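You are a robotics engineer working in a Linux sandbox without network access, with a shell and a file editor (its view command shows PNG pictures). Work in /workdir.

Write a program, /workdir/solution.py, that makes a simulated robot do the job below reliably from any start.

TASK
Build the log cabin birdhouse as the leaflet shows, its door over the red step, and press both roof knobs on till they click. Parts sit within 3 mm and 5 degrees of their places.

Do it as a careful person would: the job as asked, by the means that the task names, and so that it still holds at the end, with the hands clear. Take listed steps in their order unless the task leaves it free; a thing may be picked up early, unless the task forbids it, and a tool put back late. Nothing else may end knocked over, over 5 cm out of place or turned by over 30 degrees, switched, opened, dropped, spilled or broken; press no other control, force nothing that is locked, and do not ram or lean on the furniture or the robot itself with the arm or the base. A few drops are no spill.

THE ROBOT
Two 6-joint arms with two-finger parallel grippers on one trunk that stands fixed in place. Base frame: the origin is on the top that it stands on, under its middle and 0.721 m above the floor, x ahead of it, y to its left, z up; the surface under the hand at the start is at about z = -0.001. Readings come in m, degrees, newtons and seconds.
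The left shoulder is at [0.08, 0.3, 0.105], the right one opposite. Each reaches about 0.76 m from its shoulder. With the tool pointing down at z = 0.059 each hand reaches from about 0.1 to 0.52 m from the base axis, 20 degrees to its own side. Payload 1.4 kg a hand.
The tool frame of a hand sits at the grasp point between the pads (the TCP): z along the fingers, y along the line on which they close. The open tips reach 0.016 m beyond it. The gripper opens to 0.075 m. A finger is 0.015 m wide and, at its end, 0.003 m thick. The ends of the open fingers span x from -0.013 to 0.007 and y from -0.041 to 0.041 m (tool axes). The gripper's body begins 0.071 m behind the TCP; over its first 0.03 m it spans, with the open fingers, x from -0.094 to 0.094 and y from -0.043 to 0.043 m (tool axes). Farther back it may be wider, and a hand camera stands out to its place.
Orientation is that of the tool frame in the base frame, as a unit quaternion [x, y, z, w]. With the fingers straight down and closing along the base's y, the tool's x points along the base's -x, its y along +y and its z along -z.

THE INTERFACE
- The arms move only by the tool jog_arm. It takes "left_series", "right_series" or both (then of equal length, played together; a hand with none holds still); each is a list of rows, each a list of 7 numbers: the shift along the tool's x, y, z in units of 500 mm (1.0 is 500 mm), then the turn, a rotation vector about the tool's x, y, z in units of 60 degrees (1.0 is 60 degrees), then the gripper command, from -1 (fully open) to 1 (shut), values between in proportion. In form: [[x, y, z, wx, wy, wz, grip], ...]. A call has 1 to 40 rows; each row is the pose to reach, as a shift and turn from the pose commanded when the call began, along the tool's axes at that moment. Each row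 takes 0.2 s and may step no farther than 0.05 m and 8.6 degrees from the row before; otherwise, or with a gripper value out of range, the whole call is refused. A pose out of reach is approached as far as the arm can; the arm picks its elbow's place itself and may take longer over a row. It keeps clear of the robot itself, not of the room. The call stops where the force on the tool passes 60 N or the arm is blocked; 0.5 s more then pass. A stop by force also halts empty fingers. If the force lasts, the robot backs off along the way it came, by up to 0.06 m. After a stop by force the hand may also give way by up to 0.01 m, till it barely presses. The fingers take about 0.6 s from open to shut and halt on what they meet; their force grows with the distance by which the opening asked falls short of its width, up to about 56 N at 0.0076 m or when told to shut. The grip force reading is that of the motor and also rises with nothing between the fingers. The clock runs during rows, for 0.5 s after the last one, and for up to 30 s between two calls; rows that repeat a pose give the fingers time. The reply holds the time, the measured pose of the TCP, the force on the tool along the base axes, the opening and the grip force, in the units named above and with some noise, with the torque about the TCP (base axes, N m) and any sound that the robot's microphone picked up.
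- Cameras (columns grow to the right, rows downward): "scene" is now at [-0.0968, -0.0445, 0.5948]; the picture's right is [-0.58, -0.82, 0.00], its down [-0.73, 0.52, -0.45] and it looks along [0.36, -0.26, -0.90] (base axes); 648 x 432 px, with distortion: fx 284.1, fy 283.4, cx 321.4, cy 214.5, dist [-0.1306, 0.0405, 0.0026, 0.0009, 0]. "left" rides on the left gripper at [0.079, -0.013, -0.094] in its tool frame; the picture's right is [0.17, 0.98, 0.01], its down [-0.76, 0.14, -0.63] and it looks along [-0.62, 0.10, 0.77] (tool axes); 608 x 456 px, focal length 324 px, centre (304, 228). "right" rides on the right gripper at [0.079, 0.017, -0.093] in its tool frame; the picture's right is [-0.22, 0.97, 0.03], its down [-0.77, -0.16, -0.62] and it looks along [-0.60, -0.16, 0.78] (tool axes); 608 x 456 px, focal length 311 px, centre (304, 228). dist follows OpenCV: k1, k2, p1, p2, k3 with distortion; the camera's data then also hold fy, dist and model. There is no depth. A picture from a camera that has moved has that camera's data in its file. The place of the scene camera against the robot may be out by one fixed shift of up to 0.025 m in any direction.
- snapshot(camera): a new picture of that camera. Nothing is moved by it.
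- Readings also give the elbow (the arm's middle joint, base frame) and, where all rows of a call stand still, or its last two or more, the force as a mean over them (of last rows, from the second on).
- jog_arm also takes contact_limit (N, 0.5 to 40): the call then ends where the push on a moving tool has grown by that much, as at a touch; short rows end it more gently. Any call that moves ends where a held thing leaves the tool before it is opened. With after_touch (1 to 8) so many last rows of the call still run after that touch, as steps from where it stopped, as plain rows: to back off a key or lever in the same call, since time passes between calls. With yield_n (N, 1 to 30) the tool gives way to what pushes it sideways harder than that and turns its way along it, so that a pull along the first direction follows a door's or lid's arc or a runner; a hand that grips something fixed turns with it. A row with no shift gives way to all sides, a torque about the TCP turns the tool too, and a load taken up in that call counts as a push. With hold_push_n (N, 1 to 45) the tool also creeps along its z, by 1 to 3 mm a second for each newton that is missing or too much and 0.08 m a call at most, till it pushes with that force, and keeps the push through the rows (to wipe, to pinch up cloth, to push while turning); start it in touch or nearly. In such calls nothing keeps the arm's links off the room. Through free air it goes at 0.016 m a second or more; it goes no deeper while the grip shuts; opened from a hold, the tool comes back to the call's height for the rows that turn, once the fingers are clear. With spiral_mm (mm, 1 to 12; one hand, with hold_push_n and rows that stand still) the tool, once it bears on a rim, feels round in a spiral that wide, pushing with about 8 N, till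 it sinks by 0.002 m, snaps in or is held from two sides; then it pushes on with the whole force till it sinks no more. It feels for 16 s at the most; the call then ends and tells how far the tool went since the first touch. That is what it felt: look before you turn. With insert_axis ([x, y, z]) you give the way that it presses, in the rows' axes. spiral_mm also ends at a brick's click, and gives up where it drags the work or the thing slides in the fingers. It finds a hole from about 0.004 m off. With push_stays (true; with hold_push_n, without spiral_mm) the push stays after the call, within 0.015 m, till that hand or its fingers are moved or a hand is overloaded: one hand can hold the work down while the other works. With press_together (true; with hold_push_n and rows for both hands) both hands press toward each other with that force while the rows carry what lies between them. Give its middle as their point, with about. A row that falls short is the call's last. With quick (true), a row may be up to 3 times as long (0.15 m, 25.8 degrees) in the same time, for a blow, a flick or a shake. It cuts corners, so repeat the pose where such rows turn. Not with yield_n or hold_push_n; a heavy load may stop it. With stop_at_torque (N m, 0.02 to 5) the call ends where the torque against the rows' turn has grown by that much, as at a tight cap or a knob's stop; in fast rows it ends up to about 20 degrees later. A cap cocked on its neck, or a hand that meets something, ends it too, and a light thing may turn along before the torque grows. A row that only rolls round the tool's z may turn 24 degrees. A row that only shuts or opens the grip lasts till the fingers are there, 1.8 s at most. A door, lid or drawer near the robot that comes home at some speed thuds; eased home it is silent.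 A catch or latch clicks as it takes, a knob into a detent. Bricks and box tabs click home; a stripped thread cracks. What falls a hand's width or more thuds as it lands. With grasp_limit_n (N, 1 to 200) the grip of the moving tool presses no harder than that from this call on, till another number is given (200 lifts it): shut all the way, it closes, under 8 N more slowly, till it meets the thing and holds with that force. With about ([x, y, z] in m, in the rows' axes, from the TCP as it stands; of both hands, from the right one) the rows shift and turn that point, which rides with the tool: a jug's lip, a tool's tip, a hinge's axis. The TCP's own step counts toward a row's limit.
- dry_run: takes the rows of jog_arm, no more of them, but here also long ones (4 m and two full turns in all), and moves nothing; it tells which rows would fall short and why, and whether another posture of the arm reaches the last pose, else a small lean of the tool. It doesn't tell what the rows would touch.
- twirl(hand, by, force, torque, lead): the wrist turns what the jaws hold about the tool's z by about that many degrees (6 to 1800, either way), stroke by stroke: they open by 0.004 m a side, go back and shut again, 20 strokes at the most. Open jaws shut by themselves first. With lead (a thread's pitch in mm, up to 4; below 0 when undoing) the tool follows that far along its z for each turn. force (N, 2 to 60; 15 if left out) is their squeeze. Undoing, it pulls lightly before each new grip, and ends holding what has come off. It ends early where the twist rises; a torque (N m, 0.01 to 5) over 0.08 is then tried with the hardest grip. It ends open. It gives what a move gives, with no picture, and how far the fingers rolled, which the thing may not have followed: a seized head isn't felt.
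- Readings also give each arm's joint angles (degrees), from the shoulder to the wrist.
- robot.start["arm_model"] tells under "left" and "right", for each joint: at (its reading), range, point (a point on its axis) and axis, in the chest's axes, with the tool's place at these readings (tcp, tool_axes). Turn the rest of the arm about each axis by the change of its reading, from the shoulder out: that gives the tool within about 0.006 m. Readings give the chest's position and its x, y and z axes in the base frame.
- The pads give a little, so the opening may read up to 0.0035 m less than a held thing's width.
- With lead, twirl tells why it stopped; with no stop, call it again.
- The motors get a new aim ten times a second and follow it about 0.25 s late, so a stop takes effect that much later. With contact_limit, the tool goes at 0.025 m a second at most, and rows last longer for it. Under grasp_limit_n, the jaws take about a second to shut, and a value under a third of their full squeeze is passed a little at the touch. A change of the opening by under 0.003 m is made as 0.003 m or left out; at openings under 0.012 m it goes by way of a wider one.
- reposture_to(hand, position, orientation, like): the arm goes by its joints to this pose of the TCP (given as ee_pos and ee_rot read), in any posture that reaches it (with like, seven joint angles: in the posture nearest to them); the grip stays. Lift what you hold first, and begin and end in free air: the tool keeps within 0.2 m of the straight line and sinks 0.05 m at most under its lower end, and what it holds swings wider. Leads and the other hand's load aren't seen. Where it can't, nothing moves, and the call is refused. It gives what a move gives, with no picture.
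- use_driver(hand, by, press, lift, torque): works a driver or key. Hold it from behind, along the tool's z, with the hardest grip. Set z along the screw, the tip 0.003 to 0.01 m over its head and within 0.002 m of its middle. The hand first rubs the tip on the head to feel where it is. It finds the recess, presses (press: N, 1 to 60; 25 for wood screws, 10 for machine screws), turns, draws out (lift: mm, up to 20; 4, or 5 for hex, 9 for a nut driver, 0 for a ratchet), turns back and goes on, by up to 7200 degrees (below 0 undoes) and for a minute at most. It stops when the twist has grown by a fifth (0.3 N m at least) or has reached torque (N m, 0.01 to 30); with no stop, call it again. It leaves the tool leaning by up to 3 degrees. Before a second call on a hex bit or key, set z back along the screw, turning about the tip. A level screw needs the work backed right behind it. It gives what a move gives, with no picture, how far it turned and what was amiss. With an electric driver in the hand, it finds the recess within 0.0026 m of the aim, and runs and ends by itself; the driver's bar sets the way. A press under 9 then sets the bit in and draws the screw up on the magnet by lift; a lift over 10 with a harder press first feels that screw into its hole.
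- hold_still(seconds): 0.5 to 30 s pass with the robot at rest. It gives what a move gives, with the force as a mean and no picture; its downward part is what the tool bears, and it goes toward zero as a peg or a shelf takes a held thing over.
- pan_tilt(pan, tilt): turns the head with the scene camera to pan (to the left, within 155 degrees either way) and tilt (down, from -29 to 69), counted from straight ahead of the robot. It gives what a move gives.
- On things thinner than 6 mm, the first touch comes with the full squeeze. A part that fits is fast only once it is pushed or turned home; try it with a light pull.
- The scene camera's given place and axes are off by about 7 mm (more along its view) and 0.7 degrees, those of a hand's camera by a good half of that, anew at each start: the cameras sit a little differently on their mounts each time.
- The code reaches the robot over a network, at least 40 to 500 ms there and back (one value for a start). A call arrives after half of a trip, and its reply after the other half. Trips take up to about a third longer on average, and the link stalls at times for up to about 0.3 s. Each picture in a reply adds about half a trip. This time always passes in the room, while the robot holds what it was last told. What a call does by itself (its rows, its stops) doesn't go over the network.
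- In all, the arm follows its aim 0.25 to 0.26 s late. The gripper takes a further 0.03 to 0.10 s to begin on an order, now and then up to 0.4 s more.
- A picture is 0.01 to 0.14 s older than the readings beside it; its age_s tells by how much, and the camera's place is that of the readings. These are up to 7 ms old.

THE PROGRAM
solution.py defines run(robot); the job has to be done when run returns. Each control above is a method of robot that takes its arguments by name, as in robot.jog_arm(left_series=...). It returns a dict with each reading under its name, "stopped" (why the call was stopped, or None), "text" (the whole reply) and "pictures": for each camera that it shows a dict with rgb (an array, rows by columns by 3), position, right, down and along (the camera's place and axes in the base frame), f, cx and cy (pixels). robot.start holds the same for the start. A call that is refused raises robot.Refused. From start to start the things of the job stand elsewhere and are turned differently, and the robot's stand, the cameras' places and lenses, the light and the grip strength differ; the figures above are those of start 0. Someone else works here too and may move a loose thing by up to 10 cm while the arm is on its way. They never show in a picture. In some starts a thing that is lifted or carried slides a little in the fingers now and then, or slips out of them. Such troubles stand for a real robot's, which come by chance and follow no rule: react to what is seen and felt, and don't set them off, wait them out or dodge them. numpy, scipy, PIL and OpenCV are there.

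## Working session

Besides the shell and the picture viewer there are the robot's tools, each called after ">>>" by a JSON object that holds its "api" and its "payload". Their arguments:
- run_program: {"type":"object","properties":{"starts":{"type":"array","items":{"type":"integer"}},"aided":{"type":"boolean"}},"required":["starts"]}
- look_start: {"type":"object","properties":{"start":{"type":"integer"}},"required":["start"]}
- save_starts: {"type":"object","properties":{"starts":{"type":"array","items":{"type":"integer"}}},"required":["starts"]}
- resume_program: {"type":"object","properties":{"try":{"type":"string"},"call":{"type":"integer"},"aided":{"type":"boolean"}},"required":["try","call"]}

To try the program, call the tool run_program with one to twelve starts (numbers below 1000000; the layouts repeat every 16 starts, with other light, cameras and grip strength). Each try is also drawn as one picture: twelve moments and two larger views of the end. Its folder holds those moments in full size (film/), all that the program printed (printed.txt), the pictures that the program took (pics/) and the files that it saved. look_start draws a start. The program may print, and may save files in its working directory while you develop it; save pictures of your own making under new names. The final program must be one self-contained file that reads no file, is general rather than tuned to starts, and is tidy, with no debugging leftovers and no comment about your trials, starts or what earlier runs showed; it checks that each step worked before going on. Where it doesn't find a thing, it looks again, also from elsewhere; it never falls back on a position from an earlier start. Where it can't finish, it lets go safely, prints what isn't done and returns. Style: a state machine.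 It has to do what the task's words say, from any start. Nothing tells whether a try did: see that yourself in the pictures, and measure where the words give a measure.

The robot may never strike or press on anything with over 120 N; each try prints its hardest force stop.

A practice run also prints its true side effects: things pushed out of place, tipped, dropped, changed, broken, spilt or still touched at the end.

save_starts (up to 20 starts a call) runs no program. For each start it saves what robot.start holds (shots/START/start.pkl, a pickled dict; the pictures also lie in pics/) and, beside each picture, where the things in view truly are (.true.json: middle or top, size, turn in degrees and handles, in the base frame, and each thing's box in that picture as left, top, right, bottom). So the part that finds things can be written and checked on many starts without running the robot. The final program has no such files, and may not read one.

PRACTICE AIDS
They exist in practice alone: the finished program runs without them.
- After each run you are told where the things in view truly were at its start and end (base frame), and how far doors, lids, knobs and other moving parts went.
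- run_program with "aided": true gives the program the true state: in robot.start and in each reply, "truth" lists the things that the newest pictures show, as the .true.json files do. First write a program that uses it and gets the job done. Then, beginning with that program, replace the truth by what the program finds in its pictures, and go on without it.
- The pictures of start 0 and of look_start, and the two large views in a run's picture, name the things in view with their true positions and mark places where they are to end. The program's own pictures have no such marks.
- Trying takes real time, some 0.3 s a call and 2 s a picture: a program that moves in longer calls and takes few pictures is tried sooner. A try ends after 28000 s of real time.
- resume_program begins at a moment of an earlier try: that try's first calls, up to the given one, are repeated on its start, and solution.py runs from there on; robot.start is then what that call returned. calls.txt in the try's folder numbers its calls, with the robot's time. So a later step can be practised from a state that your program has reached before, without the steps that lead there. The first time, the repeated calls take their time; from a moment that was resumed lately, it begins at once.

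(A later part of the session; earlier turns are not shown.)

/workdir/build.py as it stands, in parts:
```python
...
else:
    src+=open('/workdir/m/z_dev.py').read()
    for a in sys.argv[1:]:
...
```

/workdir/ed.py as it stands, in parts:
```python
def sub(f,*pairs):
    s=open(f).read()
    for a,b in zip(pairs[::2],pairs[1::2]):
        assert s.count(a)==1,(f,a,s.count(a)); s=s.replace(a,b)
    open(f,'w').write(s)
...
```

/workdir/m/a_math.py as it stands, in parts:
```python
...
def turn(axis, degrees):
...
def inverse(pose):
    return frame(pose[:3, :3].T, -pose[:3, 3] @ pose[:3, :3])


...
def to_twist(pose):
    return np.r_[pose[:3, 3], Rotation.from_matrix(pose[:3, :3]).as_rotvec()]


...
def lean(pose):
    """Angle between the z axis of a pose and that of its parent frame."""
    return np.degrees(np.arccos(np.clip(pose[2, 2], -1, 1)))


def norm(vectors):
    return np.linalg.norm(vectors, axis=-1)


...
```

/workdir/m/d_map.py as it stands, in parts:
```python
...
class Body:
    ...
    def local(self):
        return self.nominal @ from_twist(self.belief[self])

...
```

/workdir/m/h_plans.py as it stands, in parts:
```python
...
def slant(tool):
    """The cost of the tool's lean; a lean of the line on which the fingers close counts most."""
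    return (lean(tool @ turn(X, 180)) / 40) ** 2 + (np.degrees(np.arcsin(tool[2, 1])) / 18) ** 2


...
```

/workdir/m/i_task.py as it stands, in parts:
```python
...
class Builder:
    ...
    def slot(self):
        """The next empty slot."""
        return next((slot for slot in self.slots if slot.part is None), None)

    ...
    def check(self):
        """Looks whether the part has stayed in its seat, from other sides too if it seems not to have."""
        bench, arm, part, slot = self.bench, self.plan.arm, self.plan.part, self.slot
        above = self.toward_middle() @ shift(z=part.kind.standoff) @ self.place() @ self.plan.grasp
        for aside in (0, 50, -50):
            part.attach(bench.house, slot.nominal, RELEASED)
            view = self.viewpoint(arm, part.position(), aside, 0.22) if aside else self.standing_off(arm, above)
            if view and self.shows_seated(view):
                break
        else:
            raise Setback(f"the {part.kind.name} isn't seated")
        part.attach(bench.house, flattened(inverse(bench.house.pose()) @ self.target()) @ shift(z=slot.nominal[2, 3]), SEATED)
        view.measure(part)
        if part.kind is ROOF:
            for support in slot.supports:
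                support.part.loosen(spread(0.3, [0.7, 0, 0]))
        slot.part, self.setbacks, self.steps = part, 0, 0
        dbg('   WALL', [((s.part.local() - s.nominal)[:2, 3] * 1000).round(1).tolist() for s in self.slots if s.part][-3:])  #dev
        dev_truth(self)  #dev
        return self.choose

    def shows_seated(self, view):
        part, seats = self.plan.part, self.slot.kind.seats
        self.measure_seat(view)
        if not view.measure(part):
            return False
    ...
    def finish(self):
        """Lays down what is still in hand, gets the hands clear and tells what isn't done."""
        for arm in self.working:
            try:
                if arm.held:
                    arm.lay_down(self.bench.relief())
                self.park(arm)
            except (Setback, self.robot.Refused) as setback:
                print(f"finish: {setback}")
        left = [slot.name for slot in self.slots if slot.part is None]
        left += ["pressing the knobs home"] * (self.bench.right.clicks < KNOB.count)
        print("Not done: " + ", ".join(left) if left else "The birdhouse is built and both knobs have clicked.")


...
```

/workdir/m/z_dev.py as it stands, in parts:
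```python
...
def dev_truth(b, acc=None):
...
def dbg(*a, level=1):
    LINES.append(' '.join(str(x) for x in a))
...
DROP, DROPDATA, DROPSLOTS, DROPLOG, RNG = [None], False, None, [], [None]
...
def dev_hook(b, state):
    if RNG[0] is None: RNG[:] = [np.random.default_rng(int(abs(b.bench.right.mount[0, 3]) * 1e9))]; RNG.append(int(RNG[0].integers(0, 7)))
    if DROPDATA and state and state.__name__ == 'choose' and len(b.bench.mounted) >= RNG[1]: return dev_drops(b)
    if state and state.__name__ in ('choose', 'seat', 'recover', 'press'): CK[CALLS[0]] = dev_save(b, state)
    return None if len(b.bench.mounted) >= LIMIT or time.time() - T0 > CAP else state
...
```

```bash
cd /workdir; cat m/d_plan.py m/d_map.py; cat ts.py
```

```text
# --------------------------------------------------------------------------- the parts' list

class Kind:
    """A sort of thing; lengths are given in mm.

    paint, painted: its sort of colour and points that show it; period: turn after which it looks
    the same; rest: height of its origin when it lies on a flat top; width: where it is gripped;
    tips: level of the fingertips on it; offsets: where along it; standoff: height from which the
    hand looks at it; travel: way down from first touch to its seat; snap: the last of that way,
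    which takes force; seats: points that locate it; rolls: how it may lie after a fall.
    """

    def __init__(self, name, count, shape, paint, painted, period=180, rest=0,
                 width=0, tips=0, offsets=(0,), standoff=45, travel=5, snap=0, seats=((0, 0, 0),), rolls=(0,)):
        self.name, self.count, self.shape, self.paint, self.period = name, count, shape, paint, period
        self.painted, self.offsets, self.seats = (np.array(values) * MM for values in (painted, offsets, seats))
        self.rest, self.width, self.tips = np.array([rest, width, tips]) * MM
        self.standoff, self.travel, self.snap = np.array([standoff, travel, snap]) * MM
        self.plain = paint in ("wood", "ruddy") or not period
        self.height = self.rest + shape.points[:, 2].max()
        self.middle, self.rolls = (shape.points.min(0) + shape.points.max(0)) / 2, rolls

    def attitude(self, roll):
        """The pose in which it lies on a flat top at the origin, rolled by so much about its x axis."""
        lowest = transform(turn(X, roll), self.shape.points)[:, 2].min()
        return shift(0, -transform(turn(X, roll), self.middle)[1], -lowest) @ turn(X, roll) if roll else shift(z=self.rest)


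def log_kind(name, half, notch):
    return Kind(name, 6, log_shape(half, notch), "wood", [(x, 0, 6) for x in np.linspace(6 - half, half - 6, 10)],
                rest=9.7, width=19.7, tips=-6.5, offsets=notch * np.array([0, 0.2, 0.4, 0.6, -0.25, -0.5]),
                seats=[(-notch, 0, 0), (notch, 0, 0)], rolls=(0, 45, 90))


FLOOR = Kind("floor", 1, floor_shape(), "red", [(x, -103, 11) for x in (-28, -10, 10, 28)], 360)
LONG_LOG, SHORT_LOG = LOGS = log_kind("long log", 84.8, 58), log_kind("short log", 71.8, 45)
GABLE = Kind("gable", 2, gable_shape(), "ruddy", [(x, 0, 67 - 0.65 * abs(x)) for x in (-75, -55, -35, -18, 18, 35, 55, 75)],
             width=20, tips=40, offsets=(12, 22), standoff=75, seats=[(-58, 0, 0), (58, 0, 0)], rolls=(0, 30, 60, 90))
ROOF = Kind("roof", 1, roof_shape(), "blue", [(x, y, -9 - 0.64 * abs(y)) for x in (-58, 58) for y in (-80, -45, 45, 80)],
            rest=79, width=18.2, tips=-12.5, offsets=(28, 14), travel=33, seats=[(-45, 0, 11), (45, 0, 11)])
KNOB = Kind("knob", 2, knob_shape(), "white", [(0, 0, 11), (0, 0, 15), (3, 0, 14), (-3, 0, 14), (0, 3, 14), (0, -3, 14)], 0,
            width=18.2, tips=3.5, travel=11, snap=1.5, seats=[(0, 0, 11)], rolls=(0, 90))
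LEAFLET = Kind("leaflet", 1, leaflet_shape(), "white",
               [(-5, y, 10) for y in range(-195, 200, 65)] + [(-x, y, 1.65 * x) for x in (45, 90) for y in (-203, 203)], 360)
PARTS = (FLOOR, ROOF, GABLE, *LOGS, KNOB)
TALL = (ROOF, GABLE)
PEG, DOOR = peg_shape(), door_shape()


class Slot:
    """A place in the house: its pose in the floor's frame and the slots that carry it."""

    def __init__(self, name, kind, x, y, z, yaw, supports, door=False):
        self.name, self.kind, self.supports, self.door = name, kind, supports, door
        self.nominal = shift(x * MM, y * MM, z * MM) @ turn(Z, yaw)
        self.part = None


def leaflet_steps():
    """The slots in the leaflet's order; the step lies toward -y."""
    slots, below = [], [None, None]
    for course in range(3):
        z = 25.5 + 20 * course
        longs = [Slot(f"long log {2 * course + i + 1}", LONG_LOG, 0, y, z, 0, below) for i, y in enumerate((-45, 45))]
        below = [Slot(f"short log {2 * course + i + 1}", SHORT_LOG, x, 0, z + 10, 90, longs) for i, x in enumerate((-58, 58))]
        slots += longs + below
    gables = [Slot("door gable", GABLE, 0, -45, 75.5, 0, below, door=True), Slot("plain gable", GABLE, 0, 45, 75.5, 0, below)]
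    roof = Slot("roof", ROOF, 0, 0, 160.5, 90, gables)
    knobs = [Slot(f"knob {i + 1}", KNOB, 0, y, 160.5, 0, [gables[i]]) for i, y in enumerate((-45, 45))]
    return slots + gables + [roof] + knobs


# -------------------------------------------------------------------------------------- map

class Belief:
    """A Kalman filter over the errors of all poses, kept in one block for each key."""

    def __init__(self):
        self.mean, self.covariance, self.blocks = np.zeros(0), np.zeros((0, 0)), {}

    def __getitem__(self, key):
        return self.mean[self.blocks[key]]

    def reset(self, key, sigmas):
        if key not in self.blocks:
            self.blocks[key] = slice(len(self.mean), len(self.mean) + len(sigmas))
            self.mean, self.covariance = (np.pad(a, (0, len(sigmas))) for a in (self.mean, self.covariance))
        self.fade(key, sigmas, 0)

    def fade(self, key, sigmas, keep):
        """Keeps only that share of what is known about a block."""
        block = self.blocks[key]
        self.mean[block] *= keep
        self.covariance[block] *= keep
        self.covariance[:, block] *= keep
        self.loosen(key, sigmas * np.sqrt(1 - keep ** 2))

    def loosen(self, key, sigmas):
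        block = self.blocks[key]
        self.covariance[block, block] += np.diag(sigmas ** 2)

    def loosen_together(self, effects):
        """Allows for unknown causes; effects tells for each key what one sigma of each does to it."""
        index = np.r_[tuple(self.blocks[key] for key in effects)]
        root = np.vstack(list(effects.values()))
        self.covariance[np.ix_(index, index)] += root @ root.T

    def linearise(self, body, viewer):
        """The body's pose in the viewer's frame, the errors it depends on, and its Jacobian."""
        def relative():
            return inverse(viewer.pose()) @ body.pose()

        keys = set(body.keys()) ^ set(viewer.keys())
        index = np.sort(np.r_[tuple(self.blocks[key] for key in keys)])
        pose, columns = relative(), []
        for i in index:
            self.mean[i] += 1e-6
            change = inverse(pose) @ relative()
            self.mean[i] -= 1e-6
            columns.append([*change[:3, 3], change[2, 1], change[0, 2], change[1, 0]])
        return pose, index, np.array(columns).T / 1e-6

    def predict(self, body, viewer):
        pose, index, jacobian = self.linearise(body, viewer)
        return pose, jacobian @ self.covariance[np.ix_(index, index)] @ jacobian.T

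    def fuse(self, body, viewer, fit, noise):
        start = self.mean.copy()
        for _ in range(2):
            pose, index, jacobian = self.linearise(body, viewer)
            residual = to_twist(inverse(fit.pose) @ pose) + jacobian @ (start - self.mean)[index]
            cross = self.covariance[:, index] @ jacobian.T
            gain = cross @ np.linalg.inv(np.eye(6) + fit.information @ (jacobian @ cross[index] + noise))
            self.mean = start + gain @ (fit.gradient - fit.information @ residual)
        self.covariance -= gain @ fit.information @ cross.T
        self.covariance = (self.covariance + self.covariance.T) / 2


class World:
    """The root of all frames."""

    def pose(self):
        return np.eye(4)

    def keys(self):
        return []


WORLD = World()


class Body:
    """A frame that is fixed to a parent, up to an error that the belief estimates."""

    def __init__(self, belief, parent, nominal, sigmas):
        self.belief = belief
        self.attach(parent, nominal, sigmas)

    def attach(self, parent, nominal, sigmas):
        self.parent, self.nominal = parent, nominal
        self.belief.reset(self, sigmas)

    def loosen(self, sigmas, pivot=np.eye(4)):
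        """Allows for a move along and about the axes of a pivot in the body's frame."""
        self.belief.loosen_together({self: adjoint(pivot) * sigmas})

    def local(self):
        return self.nominal @ from_twist(self.belief[self])

    def pose(self):
        return self.parent.pose() @ self.local()

    def keys(self):
        return [self] + self.parent.keys()

    def position(self):
        return self.pose()[:3, 3]


class Thing(Body):
    """A body that can be seen."""

    def __init__(self, belief, kind, pose, sigmas):
        super().__init__(belief, WORLD, pose, sigmas)
        self.kind, self.door_marks, self.failures, self.fallen = kind, [], [], False

    def cloud(self, spacing):
        return transform(self.pose(), self.kind.shape.cloud(spacing))


class View:
    """One picture from a camera, through which things are measured."""

    SLACK = np.diag(spread(0.7, 0.4) ** 2)

    def __init__(self, data, camera, things, hand=None):
        self.picture, self.camera, self.things, self.hand = Picture(data), camera, things, hand
        self.belief = camera.belief

    def relative(self, thing):
        return inverse(self.camera.pose()) @ thing.pose()

    def distance(self, thing):
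        return norm(self.relative(thing)[:3, 3])

    def screens(self, skip):
        """Shapes and poses of what may stand between the camera and the things to be skipped."""
        back, middle = inverse(self.camera.pose()), skip[0].position()
        screens = [(thing.kind.shape, back @ thing.pose()) for thing in self.things
                   if thing not in skip and norm(thing.position() - middle) < 0.3]
        return screens + self.hand_screen()

    def hand_screen(self):
        return [(self.hand, inverse(self.camera.local()))] if self.hand else []

    def cover_hand(self):
        for shape, pose in self.hand_screen():
            for hull in shape.hulls:
                self.picture.cover(transform(pose, hull.points))

    def outline(self, thing):
        """What should be in sight of a thing."""
        return Outline(self.picture, thing.kind.shape, self.relative(thing), self.screens([thing]))

    def find(self, thing, shape=None, screens=None):
        """The fit of a thing; None if the picture doesn't show it where it should be."""
        pose, covariance = self.belief.predict(thing, self.camera)
        screens = self.screens([thing]) if screens is None else screens
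        fit = locate(self.picture, shape or thing.kind.shape, pose, 1.5 * covariance + self.SLACK, screens)
        trace_fit(self, thing, shape or thing.kind.shape, pose, covariance, fit, screens)  #dev
        return fit if fit.score > 0.6 and (fit.match > 0.33 or fit.score + fit.match > 1.08) else None

    def measure(self, thing, shape=None, screens=None, floor=spread(0.12, 0.12), stretch=0.003):
        """Finds a thing and updates the belief."""
        fit = self.find(thing, shape, screens)
        if fit:
            self.accept(thing, fit, floor, stretch)
        return fit

    def accept(self, thing, fit, floor=spread(0.12, 0.12), stretch=0.003):
        """Takes a fit in, allowing for an error (floor) and for one along the line of sight (stretch)."""
        pose, covariance = self.belief.predict(thing, self.camera)
        change = to_twist(inverse(pose) @ fit.pose)
        ray = np.r_[inverse(fit.pose)[:3, 3] * stretch, 0, 0, 0]
        noise = np.diag(floor ** 2) + np.outer(ray, ray)
        scatter = np.linalg.inv(fit.information + np.linalg.inv(self.SLACK))
        if change @ np.linalg.solve(covariance + noise + scatter, change) > 25:
            dbg('   surprise', name_of(thing), change * U)  #dev
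            thing.loosen(np.abs(change) * [1, 1, thing.parent is not WORLD, 1, 1, 1])
        self.belief.fuse(thing, self.camera, fit, noise)


POLE = np.linspace([0, 0, 0], [-0.16, 0, 0.56], 15)


def pole_distance(points):
    """How near the points come to the axis of the pole that carries the head."""
    return norm(np.cross(points, POLE[-1])).min() / norm(POLE[-1])


class Relief:
    """The heights of everything on the table, for planning moves."""

    CELL = 0.002
    CORNER = np.array([-0.6, -1.05])
    CELLS = np.array([700, 1000])

    def __init__(self, clouds, ground):
        points = np.vstack(clouds)
        self.heights = np.full(self.CELLS, ground, np.float32)
        np.maximum.at(self.heights, self.cells(points), points[:, 2])
        self.widened = {}

    def cells(self, points):
        cell = np.clip(((points[..., :2] - self.CORNER) / self.CELL).astype(int), 0, self.CELLS - 1)
        return cell[..., 0], cell[..., 1]

    def under(self, points):
        return self.heights[self.cells(points)]

    def gap(self, points, margin):
        """The least height of the points over what lies within the margin of them."""
        if margin not in self.widened:
            size = 2 * round(margin / self.CELL) + 1
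            self.widened[margin] = cv2.dilate(self.heights, cv2.getStructuringElement(cv2.MORPH_ELLIPSE, (size, size)))
        return (points[..., 2] - self.widened[margin][self.cells(points)]).min(initial=1)
# ts.py run [all] : one line per seating attempt
import sys,re,numpy as np
def arr(l): return [np.array(x.split(),float) for x in re.findall(r'\[([-\d\. e+]+)\]',l)]
def f(a): return ' '.join('%4.1f'%x for x in a)
for run in [a for a in sys.argv[1:] if '_' in a]:
    L=open(f'runs/{run}/dbg.txt').read().splitlines();name='';n=0;rows=[]
    for i,l in enumerate(L):
        s=l.strip()
        if s.startswith('== '): name=' '.join(s.split('t=')[0].split()[2:])
        if s.startswith('after look'): n=0
        if s.startswith('settle'): n+=1
        if s.startswith('hover'): h=arr(s);ln=i+1
        if s.startswith('pressed'): p=arr(s)
        if s.startswith('SEEN'):
            q=arr(s)[0].reshape(-1,3);ok=any(x.startswith('== release') for x in L[i+1:i+2])
            rows.append((ok,f"{ln:4d} {name[:12]:12s} n{n} hov {f(h[0].reshape(-1,3)[:,:2].ravel())} | prs {f(p[0].reshape(-1,3)[:,:2].mean(0))} z {f(p[0].reshape(-1,3)[:,2])} F{p[1][2]-h[1][2]:4.0f} | seen {f(q[:,:2].mean(0))} z {f(q[:,2])} {'' if ok else 'NO'}"))
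    print(run,len(rows),'attempts',sum(not r[0] for r in rows),'failed')
    for ok,r in rows:
        if not ok or 'all' in sys.argv: print(r)
```

```bash
cd /workdir; grep -n -B8 -A6 "left the" runs/016_start58/dbg.txt | cut -c1-220 | head -40; cat m/a_math.py m/c_vision.py
```

```text
776-     fit 81 gable@206,17 n=174 sc=0.76 m=0.59 [-0.2  0.2  0.2  0.4 -0.1  0.2] sd [1.  1.  0.8 0.3 0.3 0.3]
777-     fit 81 knob@62,20 n=76 sc=0.77 m=0.64 [ 0.5 -0.  -0.3  0.1  0.4  0.7] sd [0.3 0.6 0.9 0.5 0.5 5.4]
778-== grasp plain gable t=588 call 474
779-     settle [-0.4  0.3  0. ] [ 0.3  0.6  0.4 -0.2  0.2  0.5]
780-     settle [ 0.2 -0.1  0. ] [-0.1  0.7  0.3 -0.1 -0.3 -0.3]
781-   at pick [ 0.  -0.2 -0.   0.2 -0.   0.2]
782-   width 0.0191
783-== carry plain gable t=597 call 481
784:   SAID stopped in row 6 (right hand): the held thing left the tool; the commanded pose is now the measured one []
785:!! SETBACK stopped in row 6 (right hand): the held thing left the tool; the commanded pose is now the measured one
786-== recover plain gable t=599 call 483
787-   forget gable@233,-35
788-== choose plain gable t=602 call 485
789-== search plain gable t=602 call 485
790-   hint [233.4 -35.5  91.5]
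791-     fit 82 knob@226,144 n=70 sc=0.75 m=0.67 [ 1.7  0.8  1.5  0.3 -0.1  0.3] sd [1.5 1.2 1.3 0.5 0.5 4.8]
"""Builds the log cabin birdhouse.

The parts are found by fitting their edges to the pictures.  One Kalman filter holds the poses
of all parts together with the errors of the arms and cameras, so every look also calibrates
the robot.  A state machine (class Builder) fetches, seats and checks one part after another.

Poses are 4 x 4 matrices in metres; the world frame is the base frame with z = 0 on the table.
Angles are in degrees, except in twists (x, y, z and a rotation vector in radians).
"""
import itertools

import cv2
import numpy as np
from scipy.spatial import ConvexHull
from scipy.spatial.transform import Rotation

MM = 0.001
X, Y, Z = 0, 1, 2


# ------------------------------------------------------------------------------------ poses

def frame(rotation=np.eye(3), position=(0, 0, 0)):
    pose = np.eye(4)
    pose[:3, :3], pose[:3, 3] = rotation, position
    return pose


def shift(x=0.0, y=0.0, z=0.0):
    return frame(position=(x, y, z))


def turn(axis, degrees):
    pose = np.eye(4)
    i, j, angle = (axis + 1) % 3, (axis + 2) % 3, np.radians(degrees)
    pose[i, i] = pose[j, j] = np.cos(angle)
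    pose[j, i] = np.sin(angle)
    pose[i, j] = -pose[j, i]
    return pose


def inverse(pose):
    return frame(pose[:3, :3].T, -pose[:3, 3] @ pose[:3, :3])


def transform(pose, points):
    return points @ pose[:3, :3].T + pose[:3, 3]


def from_twist(twist):
    return frame(cv2.Rodrigues(np.array(twist[3:], float))[0], twist[:3])


def to_twist(pose):
    return np.r_[pose[:3, 3], Rotation.from_matrix(pose[:3, :3]).as_rotvec()]


def adjoint(pose):
    """The matrix that turns a twist in the frame of a pose into one in its parent's frame."""
    rotation = pose[:3, :3]
    return np.block([[rotation, np.cross(pose[:3, 3], rotation.T).T], [np.zeros((3, 3)), rotation]])


def spread(millimetres, degrees):
    """Six standard deviations of a twist; each argument is one number or three."""
    return np.r_[np.ones(3) * millimetres * MM, np.ones(3) * np.radians(degrees)]


def heading(pose):
    return np.degrees(np.arctan2(pose[1, 0], pose[0, 0]))


def flattened(pose):
    """The level pose on the table that has the place and heading of a pose."""
    return shift(*pose[:2, 3]) @ turn(Z, heading(pose))


def lean(pose):
    """Angle between the z axis of a pose and that of its parent frame."""
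    return np.degrees(np.arccos(np.clip(pose[2, 2], -1, 1)))


def norm(vectors):
    return np.linalg.norm(vectors, axis=-1)


def unit(vectors):
    return vectors / norm(vectors)[..., None]


# ------------------------------------------------------------------------------- kinematics

JOINT_LOW = np.array([-148, -88, 2, -88, 2, -118.0])
JOINT_HIGH = np.array([173, 118, 175, 88, 178, 118.0])
SHOULDER = {"left": np.array([0.06, 0.3, 0.105]), "right": np.array([0.06, -0.3, 0.105])}
MIRROR = {"left": -1, "right": 1}
WRIST_TO_TCP = np.array([0.044, 0, 0.1663])
TOOL_DOWN = turn(Y, 180)


def link_frames(side, q):
    """Frames at the shoulder, the elbow, the two wrist joints and the TCP."""
    m = MIRROR[side]
    shoulder = shift(*SHOULDER[side]) @ turn(Z, m * q[0]) @ shift(0.02) @ turn(Y, q[1])
    elbow = shoulder @ shift(z=0.264) @ turn(Y, q[2])
    wrist = elbow @ shift(-0.06, 0, 0.245) @ turn(Y, q[3])
    hand = wrist @ shift(z=0.074) @ turn(X, m * (q[4] - 90)) @ turn(Z, m * q[5])
    return shoulder, elbow, wrist, hand, hand @ shift(*WRIST_TO_TCP)


def forward(side, q):
    return link_frames(side, q)[-1]


def solve_joints(side, pose):
    """Elbow-up joint angles for a tool pose, or None if it is too far away."""
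    m = MIRROR[side]
    hand = transform(pose, -WRIST_TO_TCP) - SHOULDER[side]
    azimuth = np.degrees(np.arctan2(hand[1], hand[0]))
    r = (turn(Z, -azimuth) @ pose)[:3, :3]
    pitch = np.arctan2(r[0, 2], r[2, 2]) % (2 * np.pi)
    sideways, roll = np.degrees([np.arcsin(np.clip(-r[1, 2], -1, 1)), np.arctan2(r[1, 0], r[1, 1])])
    out = np.hypot(hand[0], hand[1]) - 0.02 - 0.074 * np.sin(pitch)
    up = hand[2] - 0.074 * np.cos(pitch)
    upper, fore = 0.264, np.hypot(0.245, 0.06)
    cosine = (out ** 2 + up ** 2 - upper ** 2 - fore ** 2) / (2 * upper * fore)
    if abs(cosine) > 1:
        return None
    bend = np.arccos(cosine)
    shoulder = np.arctan2(out, up) - np.arctan2(fore * np.sin(bend), upper + fore * cosine)
    elbow = bend + np.arctan2(0.06, 0.245)
    return np.array([m * azimuth, *np.degrees([shoulder, elbow, pitch - shoulder - elbow]),
                     90 + m * sideways, m * roll])


def gravity_torques(side, q):
    """Rough torques (N m) of the arm's own weight about its three pitch joints."""
    shoulder, elbow, wrist, hand, tool = (f[:3, 3] for f in link_frames(side, q))
    outward = turn(Z, MIRROR[side] * q[0])[:3, 0]
    masses = [(1.5, (shoulder + elbow) / 2), (1.0, (elbow + wrist) / 2), (1.2, (wrist + hand + tool) / 3)]
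    return np.array([sum(9.81 * mass * (centre - pivot) @ outward for mass, centre in masses[i:])
                     for i, pivot in enumerate((shoulder, elbow, wrist))])


# ----------------------------------------------------------------------------------- vision

CONTRAST = np.array([[1 / 3, 1.5, 0], [1 / 3, -1.5, 1], [1 / 3, 0, -1]], np.float32)
BINS = 12
PAINTS = {
    "red": lambda r, g, b: r - g > 0.95,
    "blue": lambda r, g, b: b - r > 0.15,
    "white": lambda r, g, b: (np.abs(r - b - 0.08) < 0.46) & (np.abs(r - g) < 0.28) & (g > 4.5),
    "wood": lambda r, g, b: (r - b > 0.2) & (r - g < 1.05),
    "ruddy": lambda r, g, b: (r - g > 0.33) & (r - g < 1.1),
}


def camera_pose(data):
    u, _, vt = np.linalg.svd(np.array([data["right"], data["down"], data["along"]]).T)
    return frame(u @ vt, data["position"])


def sample(image, pixels):
    pixels = pixels.astype(np.float32)
    return cv2.remap(image, pixels[..., 0], pixels[..., 1], cv2.INTER_LINEAR, borderMode=cv2.BORDER_REPLICATE)


class Picture:
    """A picture without distortion, with the means to measure edges in it."""

    def __init__(self, data):
        self.rgb, self.focal = data["rgb"], data["f"]
        self.centre, self.up = np.array([data["cx"], data["cy"]]) - 0.5, camera_pose(data)[2, :3]
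        self.blind = np.zeros(self.rgb.shape[:2], bool)
        if np.any(data.get("dist", 0)):
            self.straighten(data)
        self.blind = np.pad(self.blind[4:-4, 4:-4], 4, constant_values=True)
        self.size = np.array(self.blind.shape[::-1])
        self.smooth = cv2.GaussianBlur(self.rgb.astype(np.float32), (0, 0), 0.7)
        self.tones = np.log(self.smooth + 25) @ CONTRAST
        self.maps = {}

    def straighten(self, data):
        lens = np.array([[self.focal, 0, self.centre[0]], [0, data["fy"], self.centre[1]], [0, 0, 1]])
        size = (1.4 * np.array(self.rgb.shape[1::-1])).astype(int)
        self.focal, self.centre = 1.25 * self.focal, size / 2
        plain = np.array([[self.focal, 0, self.centre[0]], [0, self.focal, self.centre[1]], [0, 0, 1]])
        maps = cv2.initUndistortRectifyMap(lens, np.array(data["dist"], float), None, plain,
                                           tuple(size), cv2.CV_32FC1)
        self.blind = cv2.remap(np.ones(self.rgb.shape[:2], np.uint8), *maps, cv2.INTER_NEAREST) == 0
        self.rgb = cv2.remap(self.rgb, *maps, cv2.INTER_CUBIC, borderMode=cv2.BORDER_REPLICATE)

    def cover(self, corners):
        """Marks the picture of a convex solid (corners in the camera's frame) as showing nothing."""
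        pixels = self.project(corners[corners[:, 2] > 0.02])
        if len(pixels) > 2:
            hull = cv2.convexHull(pixels.round().astype(np.int32))
            self.blind = cv2.fillConvexPoly(self.blind.astype(np.uint8), hull, 1) > 0

    def cover_edges(self, pixels):
        """Marks a narrow band along edges as showing nothing."""
        marks = np.zeros(self.blind.shape, np.uint8)
        marks.put(self.cells(pixels), 1)
        self.blind = self.blind | (cv2.dilate(marks, np.ones((5, 5))) > 0)

    def cells(self, pixels):
        """Flat indices of pixels; those outside fall on the picture's blind border."""
        column, row = (np.clip(pixels[..., i] + 0.5, 0, self.size[i] - 1).astype(np.int32) for i in (0, 1))
        return row * self.size[0] + column

    def contains(self, pixels):
        return ~self.blind.take(self.cells(pixels))

    def painted(self, pixels, paint):
        """For each pixel: 1 if it has that sort of colour, 0 if not, 0.4 if it shows nothing."""
        if paint not in self.maps:
            self.maps[paint] = PAINTS[paint](*np.moveaxis(np.log(self.smooth + 10), 2, 0))
        cells = self.cells(pixels)
        return np.where(self.blind.take(cells), 0.4, self.maps[paint].take(cells))

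    def project(self, points):
        return points[..., :2] * (self.focal / np.maximum(points[..., 2:], 1e-3)) + self.centre

    def level_axes(self, pose):
        """Those two axes of a pose in the camera's frame that lie most nearly level."""
        return np.delete([X, Y, Z], np.abs(self.up @ pose[:3, :3]).argmax())

    def edges_across(self, pixels, normals, reach):
        """Offsets (px) and strengths of the four clearest edges along each normal."""
        steps = np.arange(-reach - 2, reach + 2.1, 0.5)
        line = pixels[:, None] + steps[:, None] * normals[:, None]
        along = (normals[:, ::-1] * [1, -1])[:, None]
        profile = sum(sample(self.smooth, line + k * along) for k in (-1.5, 0, 1.5)) / 3
        slope = (profile[:, 3:] - profile[:, :-3]) / (profile.mean(1, keepdims=True) + 25)
        strength = norm(slope @ CONTRAST) / 1.5
        before, peak, after = strength[:, :-2], strength[:, 1:-1], strength[:, 2:]
        offsets = steps[2:-3] + 0.25 + 0.25 * (before - after) / np.minimum(before - 2 * peak + after, -1e-9)
        peak = np.where((peak > before) & (peak >= after), peak, 0)
        best = np.argsort(-peak, 1)[:, :4]
        return np.take_along_axis(offsets, best, 1).clip(-99, 99), np.take_along_axis(peak, best, 1)

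    def edge_score(self, pixels, normals, slack):
        """For each pixel: how clear an edge with that normal lies within slack pixels (0 to 1)."""
        if slack not in self.maps:
            self.maps[slack] = self.edge_maps(slack)
        direction = np.round(np.arctan2(normals[..., 1], normals[..., 0]) / np.pi * BINS).astype(int) % BINS
        cells = self.cells(pixels)
        return np.where(self.blind.take(cells), 0.3, self.maps[slack].take(direction * self.blind.size + cells))

    def edge_maps(self, slack):
        channels = cv2.GaussianBlur(self.tones, (0, 0), 0.5)
        gx, gy = (cv2.Sobel(channels, cv2.CV_32F, *order) / 8 for order in ((1, 0), (0, 1)))
        a, b = (gx * gx - gy * gy).sum(2), 2 * (gx * gy).sum(2)
        direction, power = np.arctan2(b, a) / 2, np.hypot(a, b)
        clarity = power / (power + 0.02 ** 2 + (1.2 * cv2.blur(np.sqrt(power), (9, 9))) ** 2)
        maps = []
        for k in range(BINS):
            layer = clarity * np.square(np.square(np.square(np.cos(direction - np.float32(k * np.pi / BINS)))))
            maps.append(cv2.blur(cv2.dilate(layer, np.ones((2 * slack + 1,) * 2)), (slack + 1 | 1,) * 2))
        return np.array(maps)


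class Outline:
    """The edge points of a shape that a camera can see; poses are relative to the camera."""

    def __init__(self, picture, shape, pose, screens=(), whole=False):
        self.picture = picture
        points, directions = shape.edges(inverse(pose)[:3, 3])
        seen = transform(pose, points)
        keep = np.flatnonzero(~shape.hides(points, inverse(pose)[:3, 3]))
        total = len(keep)
        keep = keep[(seen[keep, 2] > 0.02) & (whole or picture.contains(picture.project(seen[keep])))]
        for screen, screen_pose in screens:
            back = inverse(screen_pose)
            keep = keep[~screen.hides(transform(back, seen[keep]), back[:3, 3])]
        self.share, pixels = len(keep) / max(total, 1), picture.project(seen[keep])
        along = picture.project(seen[keep] + 1e-4 * directions[keep] @ pose[:3, :3].T) - pixels
        broadside = norm(along) * seen[keep, 2] / picture.focal > 0.25e-4
        self.index, self.pixels, along = keep[broadside], pixels[broadside], along[broadside]
        self.points = points[self.index]
        self.normals = along[:, ::-1] * [-1, 1] / norm(along)[:, None]

    def __len__(self):
        return len(self.points)

    def jacobian(self, pose):
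        """How far each point moves along its normal (px) for a twist of the pose."""
        seen = transform(pose, self.points)
        pull = np.c_[self.normals, -(self.normals * seen[:, :2]).sum(1) / seen[:, 2]]
        pull = pull * self.picture.focal / seen[:, 2:] @ pose[:3, :3]
        return np.c_[pull, np.cross(self.points, pull)]


class Fit:
    """Moves a shape from a first pose onto the edges in a picture, held by a prior.

    Leaves the pose, the information matrix and gradient of the picture alone, and three marks from
    0 to 1: score for all edges, match for the worst side in view, merit for the worst side of all.
    """

    STAGES = ((9, 4.0), (6, 2.2), (4, 1.3), (3, 0.8))
    FEWEST_POINTS = 12

    def __init__(self, picture, shape, pose, prior_pose, covariance, screens=(), reach=9):
        self.pose, self.count = pose, 0
        self.score = self.match = self.merit = 0.0
        prior, back = np.linalg.inv(covariance), inverse(prior_pose)
        for stage_reach, blur in self.STAGES:
            if stage_reach > max(reach, 4):
                continue
            self.outline = outline = Outline(picture, shape, self.pose, screens)
            if len(outline) < self.FEWEST_POINTS:
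                return
            offsets, strengths = picture.edges_across(outline.pixels, outline.normals, stage_reach)
            clarity = strengths ** 2 / (strengths ** 2 + 0.03 ** 2)
            for _ in range(5):
                moved = picture.project(transform(self.pose, outline.points)) - outline.pixels
                errors = offsets - (moved * outline.normals).sum(1, keepdims=True)
                shares = clarity * np.exp(-errors ** 2 / (2 * blur ** 2))
                total = shares.sum(1)
                self.errors, self.weights = (shares * errors).sum(1) / (total + 1e-9), total / (total + 0.15)
                jacobian = outline.jacobian(self.pose)
                weighted = jacobian.T * self.weights / (2 * blur) ** 2
                self.information, gradient = weighted @ jacobian, weighted @ self.errors
                step = np.linalg.solve(self.information + prior, gradient - prior @ to_twist(back @ self.pose))
                self.pose, self.gradient = self.pose @ from_twist(step), gradient - self.information @ step
        self.score, self.count = self.weights.mean(), len(outline)
        axes = picture.level_axes(self.pose)
        bearing = jacobian[:, axes] ** 2 / (norm(jacobian[:, axes])[:, None] ** 2 + 1e-9)
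        beyond = (2 * outline.points > shape.points.min(0) + shape.points.max(0))[:, axes]
        sides = np.hstack([bearing * beyond, bearing * ~beyond])
        found, wanted = shares.max(1) @ sides, sides.sum(0)
        self.merit = (found / (wanted + 2)).min()
        self.match = ((found + 2) / (wanted + 3)).min()

    def is_clear(self):
        return self.score + self.match > 1.22


def locate(picture, shape, pose, covariance, screens=()):
    """The best fit of a shape among the poses that the covariance allows."""
    outline = Outline(picture, shape, pose, screens)
    starts, reach = [pose], 4
    if len(outline) >= Fit.FEWEST_POINTS:
        few = slice(None, None, 1 + len(outline) // 160)
        points, pixels, normals = outline.points[few], outline.pixels[few], outline.normals[few]
        root = np.linalg.cholesky(covariance)
        moves = np.array([picture.project(transform(pose @ from_twist(0.01 * column), points)) - pixels
                          for column in root.T]).reshape(6, -1) / 0.01
        modes, sizes, _ = np.linalg.svd(moves / np.sqrt(len(points)), full_matrices=False)
        reach = 4 * sizes[0]
        if sizes[0] > 1.5:
            pitch = 2
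            while np.prod(2 * (2.8 * sizes // pitch) + 1) > 20000:
                pitch += 1
            axes = [np.arange(-n, n + 1) * pitch / size for n, size in zip(2.8 * sizes // pitch, sizes)]
            grid = np.stack(np.meshgrid(*axes), -1).reshape(-1, 6)
            grid = grid[norm(grid) < 3.6]
            tried = (grid @ modes.T @ moves).astype(np.float32).reshape(len(grid), -1, 2) + pixels
            scores = picture.edge_score(tried, normals, pitch // 2).mean(1) - 0.003 * norm(grid) ** 2
            starts, reach = [], 2 * pitch + 2
            while len(starts) < 2 + pitch and scores.max() > 0:
                best = grid[scores.argmax()]
                starts.append(pose @ from_twist(root @ modes @ best))
                scores[norm((grid - best) * sizes) < 1.8 * pitch] = 0
    fits = [Fit(picture, shape, start, pose, covariance, screens, reach) for start in starts or [pose]]
    prior = np.linalg.inv(covariance)

    def worth(fit):
        away = to_twist(inverse(pose) @ fit.pose)
        return (2 * fit.score + fit.match) / 3 - 0.004 * away @ prior @ away

    return max(fits, key=worth)
```

```bash
cd /workdir; python - <<'E'
from ed import *
sub('m/h_plans.py',"(np.degrees(np.arcsin(tool[2, 1])) / 18) ** 2","((lean(tool @ turn(X, 90)) - 90) / 18) ** 2")
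sub('m/i_task.py',"""            dev_truth(self)  #dev
        return self.finish
""","""            dev_truth(self)  #dev
        errors = {slot.name: to_twist(inverse(slot.nominal) @ slot.part.local()) for slot in self.slots}
        dbg('   ERRORS', [round(norm(e[:3]) * 1000, 1) for e in errors.values()], [round(np.degrees(norm(e[3:5])), 1) for e in errors.values()])  #dev
        self.faults = [f"setting {name} true" for name, error in errors.items()
                       if norm(error[:3]) > 0.003 or np.degrees(norm(error[3:5])) > 5]
        return self.finish
""","""        left = [slot.name for slot in self.slots if slot.part is None]
""","""        left = [slot.name for slot in self.slots if slot.part is None] + self.faults
""")
sub('m/z_dev.py',"""    if DROPDATA and""","""    if DROPSLOTS and len(RNG) == 2: RNG.append(int(RNG[0].choice(DROPSLOTS)))
    if DROPSLOTS and state and state.__name__ == 'grasp' and len(b.bench.mounted) == RNG[2]:
        RNG[2] = -1; DROP[0] = int(RNG[0].integers(6, 20)); print('drop', b.slot.name, DROP[0])
    if DROPDATA and""")
E
python build.py 'DROPSLOTS=[0,2,5,7,9,11,12,12,13,13,14,15,16]'
```

```text
2538 lines 125 kB
```

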